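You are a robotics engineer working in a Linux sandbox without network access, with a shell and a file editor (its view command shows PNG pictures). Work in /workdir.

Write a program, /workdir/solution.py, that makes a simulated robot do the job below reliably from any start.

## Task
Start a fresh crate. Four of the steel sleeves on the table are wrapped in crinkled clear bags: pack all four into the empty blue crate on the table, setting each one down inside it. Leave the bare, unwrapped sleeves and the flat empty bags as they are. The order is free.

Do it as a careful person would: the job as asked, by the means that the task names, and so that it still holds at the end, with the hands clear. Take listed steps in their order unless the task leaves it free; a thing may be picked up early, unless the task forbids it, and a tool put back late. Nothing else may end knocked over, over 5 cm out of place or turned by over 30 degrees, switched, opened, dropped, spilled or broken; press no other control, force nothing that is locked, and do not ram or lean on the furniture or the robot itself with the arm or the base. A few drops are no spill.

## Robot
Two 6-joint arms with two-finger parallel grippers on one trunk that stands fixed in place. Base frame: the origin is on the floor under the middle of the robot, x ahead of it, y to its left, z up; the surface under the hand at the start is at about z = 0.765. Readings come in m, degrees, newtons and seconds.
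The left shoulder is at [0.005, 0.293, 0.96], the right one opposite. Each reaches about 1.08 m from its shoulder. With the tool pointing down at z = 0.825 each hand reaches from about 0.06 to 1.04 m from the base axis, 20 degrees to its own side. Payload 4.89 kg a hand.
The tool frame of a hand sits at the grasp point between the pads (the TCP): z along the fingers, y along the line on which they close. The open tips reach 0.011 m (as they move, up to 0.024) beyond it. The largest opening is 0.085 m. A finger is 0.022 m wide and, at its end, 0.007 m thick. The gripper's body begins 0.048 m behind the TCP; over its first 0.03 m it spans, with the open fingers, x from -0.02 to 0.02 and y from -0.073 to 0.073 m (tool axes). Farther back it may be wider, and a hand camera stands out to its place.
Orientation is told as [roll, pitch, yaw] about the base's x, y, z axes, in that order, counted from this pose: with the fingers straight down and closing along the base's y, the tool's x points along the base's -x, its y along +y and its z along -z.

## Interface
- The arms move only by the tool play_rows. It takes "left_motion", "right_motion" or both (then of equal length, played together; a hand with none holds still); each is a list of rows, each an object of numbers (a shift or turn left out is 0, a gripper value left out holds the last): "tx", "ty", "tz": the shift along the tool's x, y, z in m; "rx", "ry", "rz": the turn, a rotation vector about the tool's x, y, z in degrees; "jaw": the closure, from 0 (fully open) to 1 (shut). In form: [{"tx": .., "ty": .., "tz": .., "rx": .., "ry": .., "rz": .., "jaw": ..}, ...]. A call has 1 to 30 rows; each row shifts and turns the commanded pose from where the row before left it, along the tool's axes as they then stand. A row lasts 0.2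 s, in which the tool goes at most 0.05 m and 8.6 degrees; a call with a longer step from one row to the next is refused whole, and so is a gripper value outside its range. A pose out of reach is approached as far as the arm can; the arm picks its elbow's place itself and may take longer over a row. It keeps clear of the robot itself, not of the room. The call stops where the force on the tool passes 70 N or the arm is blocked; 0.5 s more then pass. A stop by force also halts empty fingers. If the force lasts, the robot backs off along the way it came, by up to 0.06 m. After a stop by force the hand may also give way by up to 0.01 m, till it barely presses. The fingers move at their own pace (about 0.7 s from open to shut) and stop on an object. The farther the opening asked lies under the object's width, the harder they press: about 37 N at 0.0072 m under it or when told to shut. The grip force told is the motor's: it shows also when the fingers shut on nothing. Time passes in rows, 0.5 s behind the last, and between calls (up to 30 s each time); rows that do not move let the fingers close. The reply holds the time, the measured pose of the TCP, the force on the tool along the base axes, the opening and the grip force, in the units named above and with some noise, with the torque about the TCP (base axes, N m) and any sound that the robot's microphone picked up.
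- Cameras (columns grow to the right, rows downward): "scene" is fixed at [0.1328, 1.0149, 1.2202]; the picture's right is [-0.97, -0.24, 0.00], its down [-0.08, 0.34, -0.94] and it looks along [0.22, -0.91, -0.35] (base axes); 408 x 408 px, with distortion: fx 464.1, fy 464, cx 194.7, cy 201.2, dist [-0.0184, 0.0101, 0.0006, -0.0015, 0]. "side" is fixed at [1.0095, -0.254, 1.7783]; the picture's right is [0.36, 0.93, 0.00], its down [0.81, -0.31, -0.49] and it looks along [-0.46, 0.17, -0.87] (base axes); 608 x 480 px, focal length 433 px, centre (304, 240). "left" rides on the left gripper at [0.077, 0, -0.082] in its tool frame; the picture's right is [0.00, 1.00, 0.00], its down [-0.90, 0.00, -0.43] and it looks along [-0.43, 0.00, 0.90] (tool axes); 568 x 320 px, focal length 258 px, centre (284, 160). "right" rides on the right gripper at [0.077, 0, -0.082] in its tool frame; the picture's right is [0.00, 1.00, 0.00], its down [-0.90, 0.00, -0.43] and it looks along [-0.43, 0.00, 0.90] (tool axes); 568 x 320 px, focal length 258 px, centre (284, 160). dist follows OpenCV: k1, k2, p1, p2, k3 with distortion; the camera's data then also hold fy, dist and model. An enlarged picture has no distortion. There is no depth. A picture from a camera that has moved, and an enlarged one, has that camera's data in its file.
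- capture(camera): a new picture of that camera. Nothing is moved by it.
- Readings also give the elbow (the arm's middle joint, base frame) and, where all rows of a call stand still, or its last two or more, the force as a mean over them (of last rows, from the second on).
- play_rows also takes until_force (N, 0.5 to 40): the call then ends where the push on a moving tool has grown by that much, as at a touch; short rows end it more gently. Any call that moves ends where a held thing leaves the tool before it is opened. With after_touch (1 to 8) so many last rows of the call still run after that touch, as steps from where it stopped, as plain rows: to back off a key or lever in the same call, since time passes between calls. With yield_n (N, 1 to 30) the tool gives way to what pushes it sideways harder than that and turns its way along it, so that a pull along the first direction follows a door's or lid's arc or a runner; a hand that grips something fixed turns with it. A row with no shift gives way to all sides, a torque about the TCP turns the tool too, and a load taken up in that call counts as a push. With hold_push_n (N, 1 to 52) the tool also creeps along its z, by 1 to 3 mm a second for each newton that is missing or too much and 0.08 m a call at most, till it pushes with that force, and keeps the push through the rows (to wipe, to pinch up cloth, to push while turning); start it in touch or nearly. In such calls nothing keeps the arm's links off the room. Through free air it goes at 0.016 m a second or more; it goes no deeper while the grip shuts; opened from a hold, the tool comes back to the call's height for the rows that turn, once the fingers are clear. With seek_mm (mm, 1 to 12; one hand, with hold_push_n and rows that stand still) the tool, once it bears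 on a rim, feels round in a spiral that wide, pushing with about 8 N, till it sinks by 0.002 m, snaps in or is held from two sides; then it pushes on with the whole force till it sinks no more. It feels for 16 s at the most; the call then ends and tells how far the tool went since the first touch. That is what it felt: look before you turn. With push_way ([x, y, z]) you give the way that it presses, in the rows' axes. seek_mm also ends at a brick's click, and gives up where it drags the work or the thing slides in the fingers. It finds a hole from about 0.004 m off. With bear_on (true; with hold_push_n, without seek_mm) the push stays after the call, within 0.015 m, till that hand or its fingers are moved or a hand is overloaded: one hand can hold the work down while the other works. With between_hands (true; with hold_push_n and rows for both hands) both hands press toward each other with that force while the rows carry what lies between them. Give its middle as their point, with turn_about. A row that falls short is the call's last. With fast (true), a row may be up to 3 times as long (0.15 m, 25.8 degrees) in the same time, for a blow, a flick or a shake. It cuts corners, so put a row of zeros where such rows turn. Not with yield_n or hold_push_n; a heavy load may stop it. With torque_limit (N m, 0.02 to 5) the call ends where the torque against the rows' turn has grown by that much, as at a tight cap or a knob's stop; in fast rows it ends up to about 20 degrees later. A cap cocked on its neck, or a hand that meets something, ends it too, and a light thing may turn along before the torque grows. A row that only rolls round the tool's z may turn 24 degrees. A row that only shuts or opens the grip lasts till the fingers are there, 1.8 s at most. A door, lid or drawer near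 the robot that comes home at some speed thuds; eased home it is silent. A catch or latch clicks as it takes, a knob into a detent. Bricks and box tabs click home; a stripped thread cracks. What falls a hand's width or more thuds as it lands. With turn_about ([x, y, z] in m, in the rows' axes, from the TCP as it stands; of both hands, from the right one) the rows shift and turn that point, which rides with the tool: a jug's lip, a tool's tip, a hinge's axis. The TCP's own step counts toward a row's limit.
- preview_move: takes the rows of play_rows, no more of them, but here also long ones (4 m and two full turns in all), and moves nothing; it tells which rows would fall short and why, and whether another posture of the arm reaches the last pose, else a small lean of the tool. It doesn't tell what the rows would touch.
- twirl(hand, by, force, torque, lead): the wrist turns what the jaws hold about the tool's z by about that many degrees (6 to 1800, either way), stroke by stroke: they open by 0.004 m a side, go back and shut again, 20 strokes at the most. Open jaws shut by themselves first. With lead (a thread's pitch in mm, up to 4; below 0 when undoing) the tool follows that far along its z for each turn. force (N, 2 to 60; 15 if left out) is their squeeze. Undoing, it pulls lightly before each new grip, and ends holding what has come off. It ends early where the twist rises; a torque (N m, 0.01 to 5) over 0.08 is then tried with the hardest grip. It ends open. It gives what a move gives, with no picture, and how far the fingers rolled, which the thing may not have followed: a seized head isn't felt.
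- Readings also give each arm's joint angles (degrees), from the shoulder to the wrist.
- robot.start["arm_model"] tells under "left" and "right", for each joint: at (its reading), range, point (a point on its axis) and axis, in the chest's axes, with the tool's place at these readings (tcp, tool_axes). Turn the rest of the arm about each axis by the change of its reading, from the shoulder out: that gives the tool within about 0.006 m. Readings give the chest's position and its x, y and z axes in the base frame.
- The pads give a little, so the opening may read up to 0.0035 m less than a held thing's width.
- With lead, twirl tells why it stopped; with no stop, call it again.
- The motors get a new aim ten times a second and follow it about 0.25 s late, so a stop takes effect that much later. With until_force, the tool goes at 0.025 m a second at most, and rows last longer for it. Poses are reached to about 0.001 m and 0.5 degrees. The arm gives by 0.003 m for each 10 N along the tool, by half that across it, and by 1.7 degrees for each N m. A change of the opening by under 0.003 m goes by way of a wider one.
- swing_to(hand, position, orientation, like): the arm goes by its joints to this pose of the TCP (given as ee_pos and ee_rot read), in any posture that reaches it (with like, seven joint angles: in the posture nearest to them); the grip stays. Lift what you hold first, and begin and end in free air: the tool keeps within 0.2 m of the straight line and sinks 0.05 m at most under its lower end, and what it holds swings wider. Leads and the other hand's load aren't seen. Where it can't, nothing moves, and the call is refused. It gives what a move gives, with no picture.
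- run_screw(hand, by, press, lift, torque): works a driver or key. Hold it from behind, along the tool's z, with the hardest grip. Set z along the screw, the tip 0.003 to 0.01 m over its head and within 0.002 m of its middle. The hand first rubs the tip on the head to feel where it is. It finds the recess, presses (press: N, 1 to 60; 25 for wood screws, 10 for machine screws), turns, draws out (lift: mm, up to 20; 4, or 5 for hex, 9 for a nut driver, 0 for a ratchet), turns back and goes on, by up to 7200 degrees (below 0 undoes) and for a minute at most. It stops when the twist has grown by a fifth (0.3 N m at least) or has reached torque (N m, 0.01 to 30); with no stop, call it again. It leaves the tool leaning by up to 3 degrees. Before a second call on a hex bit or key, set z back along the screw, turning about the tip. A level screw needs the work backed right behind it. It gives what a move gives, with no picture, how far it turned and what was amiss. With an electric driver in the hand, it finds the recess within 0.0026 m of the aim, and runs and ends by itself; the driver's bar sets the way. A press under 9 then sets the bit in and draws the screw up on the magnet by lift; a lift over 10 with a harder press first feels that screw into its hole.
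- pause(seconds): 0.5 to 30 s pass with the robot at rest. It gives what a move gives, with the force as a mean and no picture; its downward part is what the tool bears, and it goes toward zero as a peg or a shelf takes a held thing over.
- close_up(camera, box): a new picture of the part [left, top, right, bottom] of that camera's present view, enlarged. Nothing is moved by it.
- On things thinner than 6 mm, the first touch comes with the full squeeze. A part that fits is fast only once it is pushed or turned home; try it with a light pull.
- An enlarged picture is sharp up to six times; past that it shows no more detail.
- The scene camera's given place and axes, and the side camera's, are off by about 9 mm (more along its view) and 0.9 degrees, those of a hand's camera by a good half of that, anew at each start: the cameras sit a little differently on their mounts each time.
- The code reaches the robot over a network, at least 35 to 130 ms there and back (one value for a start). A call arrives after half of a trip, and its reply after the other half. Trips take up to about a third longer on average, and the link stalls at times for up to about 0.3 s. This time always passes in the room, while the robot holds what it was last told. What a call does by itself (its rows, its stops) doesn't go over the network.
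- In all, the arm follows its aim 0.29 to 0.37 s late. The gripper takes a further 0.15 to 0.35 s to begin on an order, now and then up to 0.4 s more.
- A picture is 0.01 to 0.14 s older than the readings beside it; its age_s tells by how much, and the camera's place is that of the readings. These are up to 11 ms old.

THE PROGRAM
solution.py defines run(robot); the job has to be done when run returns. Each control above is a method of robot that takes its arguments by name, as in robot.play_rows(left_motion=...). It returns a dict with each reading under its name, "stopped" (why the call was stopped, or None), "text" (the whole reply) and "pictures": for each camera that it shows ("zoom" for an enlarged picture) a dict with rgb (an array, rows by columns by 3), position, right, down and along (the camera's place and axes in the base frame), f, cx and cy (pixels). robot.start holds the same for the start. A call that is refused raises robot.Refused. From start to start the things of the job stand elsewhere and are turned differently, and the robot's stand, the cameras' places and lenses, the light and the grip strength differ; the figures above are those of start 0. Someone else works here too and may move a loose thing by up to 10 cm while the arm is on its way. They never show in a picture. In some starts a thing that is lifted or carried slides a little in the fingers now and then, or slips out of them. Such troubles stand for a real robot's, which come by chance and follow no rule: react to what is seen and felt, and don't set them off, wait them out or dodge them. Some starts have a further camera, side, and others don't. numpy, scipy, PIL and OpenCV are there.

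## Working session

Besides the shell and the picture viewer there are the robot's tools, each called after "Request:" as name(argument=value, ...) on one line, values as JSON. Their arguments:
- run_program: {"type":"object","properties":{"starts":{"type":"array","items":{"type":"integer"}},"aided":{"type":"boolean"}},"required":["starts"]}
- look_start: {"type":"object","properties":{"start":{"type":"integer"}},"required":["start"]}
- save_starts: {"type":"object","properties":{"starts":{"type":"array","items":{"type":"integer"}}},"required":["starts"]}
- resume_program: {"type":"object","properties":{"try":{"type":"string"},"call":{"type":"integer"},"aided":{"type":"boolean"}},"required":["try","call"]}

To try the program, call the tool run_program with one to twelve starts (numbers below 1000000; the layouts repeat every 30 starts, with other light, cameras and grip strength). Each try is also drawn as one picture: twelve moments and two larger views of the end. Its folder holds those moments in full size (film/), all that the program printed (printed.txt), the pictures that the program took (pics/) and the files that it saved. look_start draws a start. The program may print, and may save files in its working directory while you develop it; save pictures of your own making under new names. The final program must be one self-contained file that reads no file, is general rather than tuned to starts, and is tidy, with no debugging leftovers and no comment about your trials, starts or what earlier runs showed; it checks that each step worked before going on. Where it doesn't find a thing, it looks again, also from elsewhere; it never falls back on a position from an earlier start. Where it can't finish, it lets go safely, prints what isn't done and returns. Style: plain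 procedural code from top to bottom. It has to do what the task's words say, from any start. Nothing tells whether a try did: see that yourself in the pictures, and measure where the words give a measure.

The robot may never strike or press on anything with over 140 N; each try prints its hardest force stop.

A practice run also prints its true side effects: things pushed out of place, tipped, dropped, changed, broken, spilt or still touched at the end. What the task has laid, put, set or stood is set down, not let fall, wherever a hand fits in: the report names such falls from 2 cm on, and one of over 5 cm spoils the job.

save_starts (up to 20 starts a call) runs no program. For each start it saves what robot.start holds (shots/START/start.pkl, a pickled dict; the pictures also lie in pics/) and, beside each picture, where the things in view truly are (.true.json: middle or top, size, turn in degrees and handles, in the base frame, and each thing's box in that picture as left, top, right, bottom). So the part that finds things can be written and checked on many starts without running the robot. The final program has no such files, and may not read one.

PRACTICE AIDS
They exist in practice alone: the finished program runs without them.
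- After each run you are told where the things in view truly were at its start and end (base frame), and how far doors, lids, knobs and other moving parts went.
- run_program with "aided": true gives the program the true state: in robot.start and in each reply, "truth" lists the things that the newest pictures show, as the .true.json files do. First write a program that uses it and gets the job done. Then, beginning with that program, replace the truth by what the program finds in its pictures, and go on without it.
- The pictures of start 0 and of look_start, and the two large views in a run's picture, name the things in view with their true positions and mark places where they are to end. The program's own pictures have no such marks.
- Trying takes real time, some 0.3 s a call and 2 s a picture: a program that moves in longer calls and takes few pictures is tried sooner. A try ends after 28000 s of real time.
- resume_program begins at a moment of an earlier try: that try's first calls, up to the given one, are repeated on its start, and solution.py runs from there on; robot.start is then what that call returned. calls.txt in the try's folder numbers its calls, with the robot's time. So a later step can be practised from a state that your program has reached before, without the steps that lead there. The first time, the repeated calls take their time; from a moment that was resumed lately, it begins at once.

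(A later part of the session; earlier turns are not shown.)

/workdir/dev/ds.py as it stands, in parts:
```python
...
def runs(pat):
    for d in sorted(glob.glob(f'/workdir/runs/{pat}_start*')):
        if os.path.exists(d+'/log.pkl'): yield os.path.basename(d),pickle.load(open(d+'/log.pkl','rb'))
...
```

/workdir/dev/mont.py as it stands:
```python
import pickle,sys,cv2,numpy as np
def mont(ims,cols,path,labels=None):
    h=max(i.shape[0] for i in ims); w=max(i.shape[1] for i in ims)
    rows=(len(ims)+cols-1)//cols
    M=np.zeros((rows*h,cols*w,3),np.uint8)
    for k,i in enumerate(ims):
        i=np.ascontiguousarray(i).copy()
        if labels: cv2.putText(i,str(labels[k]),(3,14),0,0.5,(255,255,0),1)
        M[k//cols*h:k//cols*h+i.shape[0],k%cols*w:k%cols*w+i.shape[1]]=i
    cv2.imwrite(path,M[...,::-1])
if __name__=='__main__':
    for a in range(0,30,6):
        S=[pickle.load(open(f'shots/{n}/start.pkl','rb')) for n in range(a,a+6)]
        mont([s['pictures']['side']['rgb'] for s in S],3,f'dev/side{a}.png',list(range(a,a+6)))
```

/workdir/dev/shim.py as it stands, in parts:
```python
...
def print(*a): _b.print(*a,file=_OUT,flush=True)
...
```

```bash
cd /workdir; cat src/3_move.py src/4_plan.py; cat dev/shim.py dev/collect.py
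```

```text
# Reach and clearance

def box_points(x0, x1, y0, y1, z0, z1):
    sides = [np.linspace(a, b, 2 + int((b - a) / 0.03)) for a, b in ((x0, x1), (y0, y1), (z0, z1))]
    return np.stack(np.meshgrid(*sides), -1).reshape(-1, 3)


FINGER = np.vstack([box_points(-0.011, 0.011, 0.043, 0.053, -0.02, 0.016),
                    box_points(-0.014, 0.014, 0.043, 0.066, -0.048, -0.022)])
HAND = np.vstack([FINGER, FINGER * [1, -1, 1],
                  box_points(-0.02, 0.02, -0.073, 0.073, -0.078, -0.048),
                  box_points(-0.03, 0.03, -0.066, 0.066, -0.11, -0.078),
                  box_points(-0.058, 0.04, -0.025, 0.025, -0.118, -0.075),
                  box_points(0.06, 0.105, -0.018, 0.018, -0.115, -0.07),
                  box_points(-0.04, 0.04, -0.04, 0.04, -0.24, -0.11)])
WRIST = grid(-0.06 * UP, 0.05, 0.05).reshape(-1, 3)
FOOT = np.c_[RADIUS * unit(np.arange(0, 360, 20)).T, np.zeros(18)]


def arm_shape(model, chest):
    """The lengths of an arm's links, from its joints' axes."""
    point = np.array(model["point"]) + chest
    across = np.array(model["axis"][1])
    link = [length(np.cross(b - a, across)) for a, b in zip(point, point[1:])]
    return dict(base=point[0], upper=link[2], fore=link[3], offset=(point[5] - point[0]) @ across,
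                wrist=length(np.cross(point[6] - point[5], model["axis"][6])),
                tool=abs((point[5] - chest - model["tcp"]) @ model["axis"][6]))


def arm_joints(arm, pose):
    """The arm's joints from the wrist to the elbow with the tool at this pose, or None out of reach."""
    axes = tool_axes(pose)
    wrist = pose[:3] - arm["tool"] * axes[:, 2]
    out = (wrist - arm["base"])[:2]
    if length(out) < 0.24:
        return None
    bearing = direction(out) - np.degrees(np.arcsin(arm["offset"] / length(out)))
    across = np.append(unit(bearing + 90), 0)
    link = np.cross(axes[:, 2], across)
    link /= length(link)
    knuckle = wrist - arm["wrist"] * link
    end = knuckle - arm["offset"] * across
    span = length(end - arm["base"])
    twist = direction([-link @ axes[:, 0], np.cross(link, axes[:, 0]) @ axes[:, 2]])
    twist = pose[5] - bearing + wrap(twist - pose[5] + bearing)
    if not 0.2 < span < arm["upper"] + arm["fore"] - 0.008 or abs(twist) > 170:
        return None
    toward = (end - arm["base"]) / span
    along = (span ** 2 + arm["upper"] ** 2 - arm["fore"] ** 2) / (2 * span)
    elbow = arm["base"] + along * toward + np.sqrt(arm["upper"] ** 2 - along ** 2) * np.cross(toward, across)
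    return np.array([wrist, knuckle, end, elbow])


def reachable(w, hand, poses):
    return all(arm_joints(w["arms"][hand], pose) is not None for pose in poses)


# Moving

def present(w, hand):
    """The measured pose; the joints tell on which side of a half turn the heading lies."""
    pose = np.array([*w["now"][hand + "_ee_pos"], *w["now"][hand + "_ee_rot"]])
    angles = w["now"][hand + "_joint angles"]
    heading = (angles[0] - angles[6]) * (1 if hand == "right" else -1)
    pose[5] = heading + wrap(pose[5] - heading)
    return pose


def move(w, hand, goals, step=0.04, **options):
    """Moves through the goals and comes to rest; tells whether the hand got there."""
    path = path_through([present(w, hand), *goals], step)[1:] + [goals[-1]]
    for first in range(0, len(path), 30):
        poses, rows = [present(w, hand), *path[first:first + 30]], []
        for a, b in zip(poses, poses[1:]):
            shift = tool_axes(a).T @ (b[:3] - a[:3])
            turn = Rotation.from_matrix(tool_axes(a).T @ tool_axes(b)).as_rotvec(degrees=True)
            rows.append(dict(zip(("tx", "ty", "tz", "rx", "ry", "rz"), map(float, [*shift, *turn]))))
        w["now"] = w["robot"].play_rows(**{hand + "_motion": rows}, **options)
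        if w["now"]["stopped"] or length(present(w, hand)[:3] - poses[-1][:3]) > 0.009:
            return False
    return True


def set_jaws(w, hand, closure):
    w["now"] = w["robot"].play_rows(**{hand + "_motion": [{"jaw": closure}]})
    return w["now"][hand + "_width"]


def travel(w, hand, goal):
    """Brings an empty hand to a pose high over the table, turning it nearer the shoulder where it must."""
    start, goal = present(w, hand), np.array(goal, float)
    base = w["arms"][hand]["base"][:2]
    hubs = [[*(base + 0.55 * unit(direction(p[:2] - base))), max(p[2], TRAVEL_HEIGHT), *p[3:]] for p in (start, goal)]
    for route in ([goal], [hubs[1], goal], [hubs[0], goal], [*hubs, goal]):
        if reachable(w, hand, path_through([start, *route])[2:]):
            return move(w, hand, np.array(route))
    return False


# Planning

def body(w, hand, pose, load):
    """Points on the hand, under its wrist, and round the foot of the sleeve that it holds, if any."""
    wrist = arm_joints(w["arms"][hand], pose)[:3, None] + WRIST
    points = [pose[:3] + HAND @ tool_axes(pose).T, wrist.reshape(-1, 3)]
    if load:
        points.append(pose[:3] + FOOT - (GRIP_ABOVE + half_height(load["axis"])) * UP)
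    return np.vstack(points)


def gaps(w, points, sleeves):
    """How far the points lie beside, and how far above, the crate's wall and each of the sleeves."""
    beyond = outside_crate(w["crate"], points)
    beside, tops = [np.maximum(beyond, -beyond - CRATE_RIM)], [TABLE + CRATE_HEIGHT]
    for sleeve in sleeves:
        spare = 0.0 if sleeve["axis"][2] else 0.008
        beside.append(length(points[..., :2] - sleeve["middle"][:2]) - RADIUS - spare)
        tops.append(sleeve["middle"][2] + half_height(sleeve["axis"]) + spare)
    return np.array(beside), np.array([points[..., 2] - top for top in tops])


def roomy_poses(w, hand, middle, headings, lean, others, load=None):
    """The two poses for gripping or setting down at middle that leave the most room, each with its cost."""
    rated = []
    for heading in headings:
        pose = np.array([*(middle + GRIP_ABOVE * UP), 0, lean, heading])
        empty = [backed(pose, distance) for distance in (0, 0.025, 0.05, 0.08, 0.12, HOVER)]
        laden = [at_height(pose, pose[2] + rise) for rise in (0, 0.04, 0.08, 0.16) if load]
        if reachable(w, hand, empty + laden):
            points = np.vstack([body(w, hand, p, None) for p in empty] + [body(w, hand, p, load) for p in laden])
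            room = np.hypot(*np.maximum(gaps(w, points, others), 0)).min()
            if room > 0.008:
                rated.append((0.4 * lean + 1500 * max(0.028 - room, 0), pose))
    return sorted(rated, key=lambda entry: entry[0])[:2]


def headings_at(w, hand, xy, axis=UP):
    """The headings to choose from; a sleeve on its edge is gripped across its axis."""
    bearing = direction(xy - w["arms"][hand]["base"][:2])
    if axis[2]:
        return bearing + np.array(sorted(range(-165, 166, 15), key=abs))
    return bearing + wrap(direction(axis) - bearing + np.array([0, 180]))


def off_table(w, xy):
    """How far points lie outside the area in which things have been seen, which is surely table."""
    sides = ConvexHull(w["ground"]).equations
    return (xy @ sides[:, :2].T + sides[:, 2]).max(-1).clip(0)


def crowding(xy, sleeves):
    """Grows toward each sleeve, most toward those on edge, which are easily knocked over."""
    return sum(weight * np.maximum(1 - length(xy - sleeve["middle"][:2]) / reach, 0) ** 2
               for sleeve in sleeves for weight, reach in [(1, 0.16) if sleeve["axis"][2] else (4, 0.25)])


def carry_curves(w, hand, start, end, others):
    """Smooth curves over the table from start to end, the safest first: short, and wide of other sleeves."""
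    bends = grid([0, 0, 0], 0.4, 0.1).reshape(-1, 3)[:, :2]
    t = np.linspace(0, 1, 36)[:, None]
    curves = (start + (end - start) * t + 3 * t * (1 - t) * ((1 - t) * bends[:, None, None] + t * bends[:, None])).reshape(-1, len(t), 2)
    reach = length(curves - w["arms"][hand]["base"][:2])
    risk = (1 + 15 * crowding(curves, others) + 4 * (outside_crate(w["crate"], curves) < 0.08) + 200 * off_table(w, curves)
            + 300 * np.maximum(reach - max(reach[0, 0], reach[0, -1], 0.85), 0))
    return curves[np.argsort((length(np.gradient(curves, axis=1)) * risk).sum(1))]


def carry_route(w, hand, start, end, load, others):
    """Poses from start to end that stay low and rise only where they must, or None out of reach."""
    for curve in carry_curves(w, hand, start[:2], end[:2], others)[:12]:
        way = np.append(0, length(np.diff(curve, axis=0)).cumsum()) + 1e-6
        even = np.linspace(0, way[-1], 2 + int(max(way[-1] / 0.025, abs(end[5] - start[5]) / 6)))
        route = np.linspace(start, end, len(even))
        route[:, :2] = np.transpose([np.interp(even, way, values) for values in curve.T])
        if reachable(w, hand, route):
            beside, above = gaps(w, np.array([body(w, hand, pose, load) for pose in route]), others)
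            rise = np.where(beside < 0.03, 0.035 - above, 0).clip(0).max((0, 2))
            route[:, 2] += (rise - 1.5 * np.abs(even - even[:, None])).max(1)
            if reachable(w, hand, route):
                return route
    return None


def crate_spots(w, hand, offsets, others):
    """The free ones of these places in the crate, those farthest from the other arm first."""
    spots = [w["crate"][:2] + offset @ crate_axes(w["crate"]) for offset in offsets]
    spots = [xy for xy in spots if all(length(xy - sleeve["middle"][:2]) > 2 * RADIUS + 0.008 for sleeve in others)]
    return [(-30 * length(xy - w["arms"][OTHER[hand]]["base"][:2]), xy) for xy in spots]


def table_spots(w, hand, sleeve, others):
    """Free places on the table, within easy reach of the arm that stands nearer the crate."""
    bases = [w["arms"][h]["base"][:2] for h in HANDS]
    packer = min(bases, key=lambda base: length(base - w["crate"][:2]))
    spots = []
    for xy in grid([*w["crate"][:2], 0], 0.8, 0.03).reshape(-1, 3)[:, :2]:
        far = [length(xy - base) for base in (packer, w["arms"][hand]["base"][:2])]
        if max(far) < 0.95 and min(far) > 0.4 and outside_crate(w["crate"], xy) > 0.07 and off_table(w, xy) < 0.02:
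            tight = 300 * crowding(xy, others) + 300 * max(0.12 - outside_crate(w["crate"], xy), 0)
            spots.append((tight + 200 * max(max(far) - 0.85, 0) + 60 * length(xy - sleeve["middle"][:2]), xy))
    return sorted(spots, key=lambda entry: entry[0])[:4]


def plan_move(w, sleeve, spots):
    """The best hand, grip, way and pose for setting this sleeve down on one of each hand's spots."""
    others = [other for other in w["sleeves"] if other is not sleeve]
    choices = []
    for hand in HANDS:
        headings = headings_at(w, hand, sleeve["middle"][:2], sleeve["axis"])
        for lean in LEANS:
            grips = roomy_poses(w, hand, sleeve["middle"], headings, lean, others)
            for spot_cost, xy in spots[hand] if grips else []:
                middle = np.append(xy, floor_at(w["crate"], xy) + half_height(sleeve["axis"]))
                for place_cost, place in roomy_poses(w, hand, middle, headings_at(w, hand, xy), lean, others, sleeve):
                    choices += [(cost + spot_cost + place_cost + 0.02 * abs(grip[5] - place[5]), hand, grip, place)
                                for cost, grip in grips]
    for _, hand, grip, place in sorted(choices, key=lambda entry: entry[0])[:20]:
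        lifted = backed(grip, LIFT / unit(grip[4])[0])
        route = carry_route(w, hand, lifted, at_height(place, place[2] + LIFT), sleeve, others)
        if route is not None:
            return dict(sleeve=sleeve, hand=hand, grip=grip, route=route, place=place)
    return None


def next_plan(w):
    """A move into one of the crate's slots; else to a handier place on the table; else anywhere into the crate."""
    waiting = [sleeve for sleeve in w["sleeves"] if sleeve["bagged"] and not sleeve["packed"]]
    anywhere = grid([0, 0, 0], (0.12, 0.07), 0.035).reshape(-1, 3)[:, :2]
    for sleeve in sorted(waiting, key=lambda sleeve: outside_crate(w["crate"], sleeve["middle"])):
        others = [other for other in w["sleeves"] if other is not sleeve]
        plan = plan_move(w, sleeve, {hand: crate_spots(w, hand, SLOTS, others) for hand in HANDS})
        if not plan and sleeve["moves"] == 0 and outside_crate(w["crate"], sleeve["middle"]) > 0:
            plan = plan_move(w, sleeve, {hand: table_spots(w, hand, sleeve, others) for hand in HANDS})
        plan = plan or plan_move(w, sleeve, {hand: crate_spots(w, hand, anywhere, others) for hand in HANDS})
        if plan:
            return plan
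    return None




# ---- development shim: logs pictures, truth and prints ----
import pickle as _pickle, traceback as _tb, time as _time, builtins as _b
np.set_printoptions(precision=3,suppress=True,linewidth=200)
_OUT=open('out.txt','w'); _LOG=[]; _core=run
def print(*a): _b.print(*a,file=_OUT,flush=True)
class _Robot:
    def __init__(s,r): s.r=r; s.start=r.start; s.Refused=r.Refused; s.now=r.start; s.truth=r.start.get('truth'); s.n=0
    def __getattr__(s,name):
        def call(**k):
            import sys
            f=sys._getframe(1); names=[]
            while f and f.f_code.co_name not in('run',): names.append(f.f_code.co_name); f=f.f_back
            r=getattr(s.r,name)(**k); s.n+=1
            if name in('capture','close_up'):
                s.truth=r.get('truth')
                _LOG.append(dict(tag='/'.join(names[::-1]),cam=k['camera'],pic=list(r['pictures'].values())[0],truth=r.get('truth'),now={a:v for a,v in s.now.items() if a not in('pictures','text','truth','arm_model')}))
                print(f'  [{s.n}] pic {len(_LOG)-1}',k['camera'],'/'.join(names[::-1]))
            else:
                s.now=r; h='left' if 'left_motion' in k else 'right'
                print(f'  [{s.n}]',r['time_s'],'/'.join(names[::-1]),h,len(k.get(h+'_motion',[])),r[h+'_ee_pos'],r[h+'_ee_rot'],'w',r[h+'_width'],'F',r[h+'_contact_force'],r['stopped'] or '',r.get('heard',''))
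            return r
        return call
def run(robot):
    t=_time.process_time()
    try: _core(_Robot(robot))
    except Exception: print(_tb.format_exc()); _b.print(_tb.format_exc()[-600:])
    finally:
        _pickle.dump(_LOG,open('log.pkl','wb')); print('cpu',_time.process_time()-t)
def run(robot):
    s=robot.start
    w=dict(robot=robot,now=s,arms={h:arm_shape(s['arm_model'][h],np.array(s['chest position'])) for h in HANDS})
    print(w['arms'])
    print(travel(w,'left',PARK['left']))
    T=[]
    def survey(hand):
        for pose in SURVEY[hand]:
            print(travel(w,hand,pose)); robot.capture(camera=hand)
            for t in robot.truth:
                if 'steel sleeve' in t['name'] and not any(length(np.array(t['centre'])-o['centre'])<0.01 for o in T): T.append(t)
    def near(hand):
        rng=np.random.default_rng(int(s['left_ee_pos'][0]*1e4))
        bare=[t for t in T if t['name'].startswith('bare')]
        pick=[t for t in bare if t['tilt']>45][:1] if hand=='left' else [bare[k] for k in rng.permutation(len(bare))[:2]]
        for t in pick:
            for lean in (0,10,20,30):
                b=direction(t['centre'][:2]-w['arms'][hand]['base'][:2])
                P=[np.array([*t['centre'][:2],0.789,0,lean,b+d]) for d in rng.permutation(np.arange(-150,151,30))]
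                P=[p for p in P if reachable(w,hand,[backed(p,0.2),backed(p,0.3),backed(p,0.11)])]
                if P:
                    if travel(w,hand,backed(P[0],0.3)):
                        move(w,hand,[backed(P[0],0.2 if hand=='left' else 0.11)]); robot.capture(camera=hand); move(w,hand,[backed(P[0],0.3)])
                    break
    def park(hand):
        print(travel(w,hand,PARK[hand])); robot.capture(camera=hand)
    for hand in('right','left'):
        survey(hand); near(hand); park(hand)
```

View /workdir/start0/pics/000_side.png

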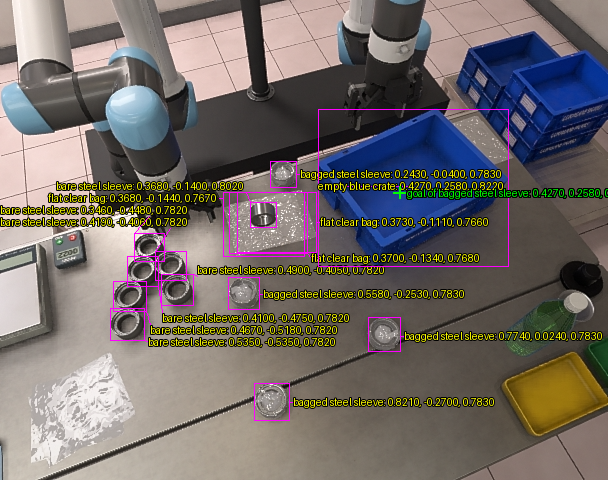

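```bash
cd /workdir; cat dev/show.py dev/vlog.py dev/ds.py dev/t13.py; ls runs/005_start1 runs/007_start38; head -70 runs/005_start1/out.txt | cut -c1-220
```

```text
import sys,pickle
from mont import mont
ims=[];lab=[]
for a in sys.argv[1:]:
    r,ks=a.split(':'); L=pickle.load(open(f'/workdir/runs/{r}/log.pkl','rb'))
    for k in ks.split(','): e=L[int(k)]; ims.append(e['pic']['rgb']); lab.append(f"{r[4:]} {k} {e['tag'][-30:]} {e['cam']}")
mont(ims,min(3,len(ims)),'/workdir/dev/a.png',lab)
import sys; sys.path.insert(0,'/workdir/dev')
from mont import *
L=pickle.load(open(sys.argv[1]+'/log.pkl','rb'))
tags=sys.argv[2].split(','); a=int(sys.argv[3]) if len(sys.argv)>3 else 0; n=int(sys.argv[4]) if len(sys.argv)>4 else 12
S=[(k,e) for k,e in enumerate(L) if e['tag'] in tags][a:a+n]
mont([e['pic']['rgb'] for k,e in S],3,'/workdir/dev/a.png',[f"{k} {e['tag']} {e['cam']}" for k,e in S])
import sys,glob,pickle,os,time
sys.path.insert(0,'/workdir/dev')
from mont import mont
exec(''.join(open(f).read() for f in sorted(glob.glob('/workdir/src/[1-4]_*.py'))))
np.set_printoptions(precision=3,suppress=True,linewidth=200)
def runs(pat):
    for d in sorted(glob.glob(f'/workdir/runs/{pat}_start*')):
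        if os.path.exists(d+'/log.pkl'): yield os.path.basename(d),pickle.load(open(d+'/log.pkl','rb'))
def survey_data(pat='00[4-7]'):
    for name,L in runs(pat):
        E=[e for e in L[:15] if 'survey' in e['tag']][:10]
        T=[];crate=None
        for e in L[:14]:
            for t in e['truth'] or []:
                if t['name'] in('empty blue crate','single spare crate'): crate=np.array([*t.get('centre',t.get('top'))[:2],t['yaw']+90])
                if 'steel sleeve' in t['name'] and 'near' not in e['tag'] and not any(length(np.array(t['centre'])-o['centre'])<0.01 for o in T): T.append(t)
        cache=f'/workdir/runs/{name}/mount.pkl'
        V=[make_view(e['pic']) for e in E]
        if not os.path.exists(cache): pickle.dump({h:mount_error([v for v,e in zip(V,E) if e['cam']==h],0.0853) for h in HANDS},open(cache,'wb'))
        M=pickle.load(open(cache,'rb'))
        yield name,[dict(remounted(v,M[e['cam']]),rgb=e['pic']['rgb']) for v,e in zip(V,E)],T,crate,M,L
from ds import *
Y=pickle.load(open('layouts.pkl','rb')); s=pickle.load(open('/workdir/shots/0/start.pkl','rb'))
arms={h:arm_shape(s['arm_model'][h],np.array(s['chest position'])) for h in HANDS}
seed=int(sys.argv[1]); rng=np.random.default_rng(seed)
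def sl(xy,axis,b): return dict(middle=np.r_[xy,TABLE+half_height(axis)],axis=axis,bagged=b,packed=False,moves=0)
ims=[]
for n in sorted(Y):
    y=Y[n]; S=[sl(p,UP,True) for p in y['bagged']]+[sl(p,UP,False) for p in y['bare']]+[sl(y['edge'],np.append(unit(-13),0),False)]
    w=dict(arms=arms,crate=y['crate'],sleeves=S,ground=[x['middle'][:2].copy() for x in S]+[y['crate'][:2]])
    if seed:
        for x in S[:4]:
            for _ in range(50):
                p=x['middle'][:2]+rng.uniform(0.05,0.1)*unit(rng.uniform(0,360))
                if outside_crate(w['crate'],p)>0.045 and all(length(p-o['middle'][:2])>0.085 for o in S if o is not x): x['middle'][:2]=p; break
    im=np.full((300,400,3),255,np.uint8); px=lambda p:np.int32(np.stack([(0.75-p[...,1])*270,(1.2-p[...,0])*270],-1))
    cv2.polylines(im,[px(w['crate'][:2]+(np.array([[1,1],[1,-1],[-1,-1],[-1,1]])*CRATE_HALF)@crate_axes(w['crate']))],True,(0,0,255))
    for x in S: cv2.circle(im,tuple(map(int,px(x['middle']))),9,(0,160,0) if x['bagged'] else (90,90,90) if x['axis'][2] else (255,0,255),-1)
    out=[]; t=time.time()
    while True:
        p=next_plan(w)
        if not p: break
        x=p['sleeve']; x['middle']=p['place'][:3]-GRIP_ABOVE*UP; x['packed']=outside_crate(w['crate'],x['middle'])<0; x['moves']+=1
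        out.append(f"{p['hand'][0]}{p['grip'][4]:.0f}{'' if x['packed'] else '>'}")
        for q in p['route']: cv2.circle(im,tuple(map(int,px(q))),1,(255,0,0) if q[2]>0.87 else (0,0,0),-1)
        cv2.circle(im,tuple(map(int,px(x['middle']))),9,(0,160,0),1)
    cv2.putText(im,f'{n} '+' '.join(out),(3,290),0,0.45,(0,0,0))
    ims.append(im)
    if sum(x['packed'] for x in S)<4: print(n,'FAIL',out,[x['middle'] for x in S[:4] if not x['packed']])
print(time.time()-t)
mont(ims,5,'a.png')
runs/005_start1:
calls.txt
film
film.png
log.pkl
mount.pkl
out.txt
pics
printed.txt
solution.py

runs/007_start38:
calls.txt
film
film.png
log.pkl
mount.pkl
out.txt
pics
printed.txt
solution.py
sleeves 11 crate [  0.538   0.337 224.   ]
=== plan left (-30.0, array([  0.352,   0.03 ,   0.789, -53.17 ,   0.   ]), np.float64(0.07213187628032919)) (np.float64(-22.634847007647515), array([  0.553,   0.411,   0.793, 133.965,   0.   ]), np.float64(0.0239848470
hover 57.3 None [0.3533, 0.0312, 0.8998] [0.1, 0.1, -53.3] w 0.0854 0.1 F [0.31, -0.45, -0.39] [-0.02, 0.01, 0.0] {}
MOVED 0.05 {'xy': array([0.352, 0.03 ]), 'z': 0.783, 'flat': True, 'bagged': True, 'tilt': 0} {'xy': array([0.348, 0.083]), 'z': 0.783, 'flat': True, 'bagged': True, 'tilt': 0}
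=== plan left (-30.0, array([  0.348,   0.083,   0.789, -49.474,   0.   ]), np.float64(0.039039906987625134)) (np.float64(-22.634847007647515), array([  0.553,   0.411,   0.793, 133.965,   0.   ]), np.float64(0.023984847
hover 64.4 None [0.3507, 0.0829, 0.8986] [-0.1, 0.0, -49.4] w 0.0854 0.0 F [0.2, -0.28, -0.29] [0.01, 0.02, -0.02] {}
down 69.3 None [0.3478, 0.0827, 0.7887] [-0.1, 0.2, -49.4] w 0.0854 0.1 F [0.0, -0.1, 0.8] [0.02, 0.0, 0.04] {}
shut 71.5 None [0.3478, 0.0826, 0.7889] [-0.1, 0.2, -49.4] w 0.07 39.0 F [-0.08, 0.01, 0.21] [0.09, -0.08, -0.04] {}
lifted 73.8 None [0.3475, 0.0826, 0.8388] [-0.1, 0.2, -49.4] w 0.07 39.4 F [0.11, -0.2, -3.59] [-0.01, 0.03, -0.03] {}
carried 82.1 None [0.5527, 0.4117, 0.9398] [0.1, -0.3, 133.9] w 0.07 39.1 F [0.17, 0.17, -3.86] [0.01, 0.01, -0.02] {}
held [{'xy': array([0.553, 0.411]), 'z': 0.934, 'flat': True, 'bagged': True, 'tilt': 1}]
lowered 84.9 None [0.5529, 0.4094, 0.8229] [-0.3, -0.1, 133.9] w 0.07 39.1 F [0.56, 0.23, -4.18] [-0.01, 0.0, 0.01] {}
touch 88.0 stopped in row 12 (left hand): the force on the tool changed by as much as was asked; the commanded pose now lies on the row's line, as far along as the tool got [0.553, 0.4117, 0.7939] [-0.1, 0.3, 133.9] w 0.
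rest 89.1 None [0.553, 0.4117, 0.794] [-0.1, 0.3, 133.9] w 0.07 39.7 F [-0.1, -0.07, -2.33] [0.02, -0.01, 0.0] {}
opened 90.5 None [0.553, 0.4118, 0.7941] [-0.1, 0.3, 133.9] w 0.0853 0.0 F [0.16, -0.23, -0.53] [0.02, -0.02, -0.01] {}
=== plan right (-30.0, array([ 0.772, -0.232,  0.789, 14.799,  0.   ]), np.float64(0.06592769780490411)) (np.float64(-21.665882932237384), array([  0.523,   0.263,   0.793, -49.145,   0.   ]), np.float64(0.02271588293223
hover 106.0 None [0.7722, -0.2334, 0.8988] [0.0, -0.1, 14.8] w 0.0853 0.0 F [0.32, 0.16, -0.36] [0.0, 0.0, 0.0] {}
down 111.2 None [0.7726, -0.2309, 0.7899] [0.0, 0.0, 14.8] w 0.0853 0.0 F [-0.4, 0.2, 0.9] [0.0, 0.0, 0.01] {}
shut 113.4 None [0.7726, -0.2312, 0.7894] [-0.1, 0.0, 14.7] w 0.0697 39.6 F [-0.2, 0.25, 0.1] [-0.05, -0.04, 0.0] {}
lifted 115.6 stopped in row 7 (right hand): the held thing left the tool; the commanded pose is now the measured one [0.7733, -0.232, 0.8388] [-0.1, 0.1, 14.7] w 0.0002 26.8 F [-0.36, 0.33, -0.22] [0.01, 0.01, -0.01] {}
LOST w: [0.343, -0.3918, 1.2713]
right joints allow a turn about the tool's z of: [180.0, -160.0]
chest position: [-0.0, -0.0001, 0.9599]
chest axes: [[1.0, 0.0, 0.0], [0.0, 1.0, 0.0], [0.0, 0.0, 1.0]]
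stopped in row 7 (right hand): the held thing left the tool; the commanded pose is now the measured one
now [{'xy': array([ 0.771, -0.232]), 'z': 0.783, 'flat': True, 'bagged': True, 'tilt': 0}]
=== plan right (-30.0, array([ 0.771, -0.232,  0.789, 14.819,  0.   ]), np.float64(0.06568269607208294)) (np.float64(-21.665882932237384), array([  0.523,   0.263,   0.793, -49.145,   0.   ]), np.float64(0.02271588293223
hover 126.1 None [0.7707, -0.2319, 0.8981] [-0.1, 0.1, 14.7] w 0.0852 0.0 F [0.29, -0.15, -0.32] [0.02, 0.01, -0.03] {}
down 131.3 None [0.7716, -0.231, 0.7898] [0.4, -0.2, 15.1] w 0.0852 0.1 F [1.1, 0.2, 0.3] [-0.03, -0.03, 0.0] {}
shut 133.4 None [0.7715, -0.2309, 0.7896] [0.4, -0.2, 15.1] w 0.0694 39.7 F [-0.27, 0.02, 0.22] [0.07, 0.05, -0.01] {}
lifted 135.8 stopped in row 7 (right hand): the held thing left the tool; the commanded pose is now the measured one [0.7707, -0.232, 0.84] [-0.2, -0.1, 14.7] w 0.0169 1.9 F [-0.18, 0.1, 0.39] [0.0, 0.0, -0.02] {}
LOST : [0.3397, -0.3917, 1.2785]
right joints allow a turn about the tool's z of: [180.0, -160.0]
chest position: [-0.0, -0.0001, 0.9599]
chest axes: [[1.0, 0.0, 0.0], [0.0, 1.0, 0.0], [0.0, 0.0, 1.0]]
stopped in row 7 (right hand): the held thing left the tool; the commanded pose is now the measured one
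now [{'xy': array([ 0.772, -0.226]), 'z': 0.783, 'flat': True, 'bagged': True, 'tilt': 0}]
=== plan right (-30.0, array([ 0.772, -0.226,  0.789, 15.249,  0.   ]), np.float64(0.07105545259238337)) (np.float64(-21.665882932237384), array([  0.523,   0.263,   0.793, -49.145,   0.   ]), np.float64(0.02271588293223
hover 146.0 None [0.7726, -0.2245, 0.9001] [0.2, 0.1, 15.2] w 0.0849 0.0 F [0.1, -0.22, -0.51] [0.01, 0.02, 0.0] {}
down 151.2 None [0.772, -0.2256, 0.7892] [-0.1, -0.2, 15.2] w 0.0849 0.0 F [1.0, -0.5, 0.6] [-0.06, -0.01, -0.05] {}
shut 153.6 None [0.772, -0.2258, 0.7892] [-0.2, -0.2, 15.2] w 0.0695 39.5 F [-0.05, -0.17, 0.14] [0.05, 0.0, -0.01] {}
lifted 155.7 None [0.7711, -0.226, 0.8384] [-0.2, -0.2, 15.2] w 0.0695 39.8 F [-0.16, 0.11, -3.63] [0.01, -0.02, -0.01] {}
carried 159.4 stopped in row 16 (right hand): the held thing left the tool; the commanded pose is now the measured one [0.6501, 0.0158, 0.9408] [0.1, 0.3, -16.5] w 0.0 31.9 F [0.5, -0.3, 0.1] [0.04, 0.02, -0.01] {'heard'
LOST 
right joints allow a turn about the tool's z of: [130.0, -210.0]
chest position: [-0.0, -0.0001, 0.9599]
chest axes: [[1.0, 0.0003, 0.0], [-0.0003, 1.0, 0.0002], [0.0, -0.0002, 1.0]]
heard: thud
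stopped in row 16 (right hand): the held thing left the tool; the commanded pose is now the measured one
now [{'xy': array([ 0.703, -0.089]), 'z': 0.783, 'flat': True, 'bagged': True, 'tilt': 0}]
=== plan left (-30.0, array([  0.703,  -0.089,   0.789, -38.36 ,   0.   ]), np.float64(0.13714384418108067)) (np.float64(-21.368296866638293), array([  0.464,   0.325,   0.793, 136.748,   0.   ]), np.float64(0.0228682968
hover 178.0 None [0.7022, -0.0893, 0.8987] [0.0, 0.0, -38.5] w 0.0853 0.1 F [0.42, -0.54, -0.17] [0.04, 0.04, -0.02] {}
down 182.9 None [0.7046, -0.0889, 0.7904] [0.0, 0.0, -38.0] w 0.0853 0.1 F [0.5, 0.7, -0.4] [0.01, -0.01, -0.01] {}
shut 185.1 None [0.7043, -0.0889, 0.7904] [0.0, 0.0, -38.1] w 0.0694 39.2 F [-0.27, -0.03, 0.15] [0.03, 0.06, -0.01] {}
lifted 187.3 None [0.7038, -0.0888, 0.8385] [0.0, 0.0, -38.1] w 0.0694 39.6 F [-0.25, 0.39, -3.66] [0.01, -0.03, -0.01] {}
carried 189.8 stopped in row 10 (left hand): the held thing left the tool; the commanded pose is now the measured one [0.6686, -0.0315, 0.9396] [-0.2, -0.3, -14.3] w 0.0 30.1 F [0.6, -0.7, -0.1] [-0.03, 0.02, -0.01] {'he
LOST oints allow a turn about the tool's z of: [180.0, -160.0]
chest position: [-0.0001, 0.0002, 0.9599]
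chest axes: [[1.0, 0.0003, 0.0001], [-0.0003, 1.0, -0.0002], [-0.0001, 0.0002, 1.0]]
heard: thud
stopped in row 10 (left hand): the held thing left the tool; the commanded pose is now the measured one
now [{'xy': array([ 0.701, -0.09 ]), 'z': 0.783, 'flat': True, 'bagged': True, 'tilt': 0}]
=== plan left (-30.0, array([  0.701,  -0.09 ,   0.789, -38.501,   0.   ]), np.float64(0.13715875297370422)) (np.float64(-21.368296866638293), array([  0.464,   0.325,   0.793, 136.748,   0.   ]), np.float64(0.0228682968
hover 199.7 None [0.7035, -0.0885, 0.8989] [0.3, 0.0, -38.6] w 0.0852 0.0 F [0.21, -0.14, -0.4] [-0.01, 0.0, 0.02] {}
down 204.9 None [0.7012, -0.0912, 0.7889] [-0.4, 0.0, -38.6] w 0.0852 0.0 F [0.0, -0.1, -0.9] [0.02, 0.01, 0.02] {}
shut 207.1 None [0.7014, -0.0915, 0.7892] [-0.3, -0.1, -38.3] w 0.0696 39.4 F [0.01, -0.01, 1.06] [-0.04, -0.03, 0.0] {}
lifted 209.2 None [0.7018, -0.089, 0.8379] [0.0, 0.3, -38.3] w 0.0696 39.7 F [-0.05, -0.01, -3.62] [-0.02, 0.02, -0.02] {}
carried 217.4 None [0.4633, 0.3251, 0.9399] [0.0, 0.1, 137.1] w 0.0696 39.8 F [-0.27, 0.0, -3.76] [-0.02, 0.0, -0.01] {}
held [{'xy': array([0.464, 0.324]), 'z': 0.934, 'flat': True, 'bagged': True, 'tilt': 0}]
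lowered 220.2 None [0.4628, 0.3237, 0.8214] [0.1, 0.0, 136.6] w 0.0696 39.7 F [0.53, -0.05, -4.11] [-0.01, -0.03, 0.01] {}
```

```bash
cd /workdir/dev; python - <<'E'
from ds import *
from collections import Counter
c=Counter(); ims=[];lab=[]
for name,L in runs('00[45]'):
    for k,e in enumerate(L):
        c[e['tag']]+=1
    S=[(k,e) for k,e in enumerate(L) if e['tag']=='above']
    if S and len(ims)<6: k,e=S[min(len(ims)%4,len(S)-1)]; ims.append(e['pic']['rgb']); lab.append(f"{name} {k} {e['cam']}")
print(c); mont(ims,3,'a.png',lab); print('ok')
E
```

```text
Counter({'watch': 156, 'look0.11': 126, 'zoom': 126, 'look0.05': 126, 'survey': 120, 'open': 119, 'above': 80, 'placed': 79, 'shut': 66, 'start': 60, 'lost': 40, 'lost2': 40, 'park': 33, 'low': 31, 'final': 14, 'relook': 7})
ok
```

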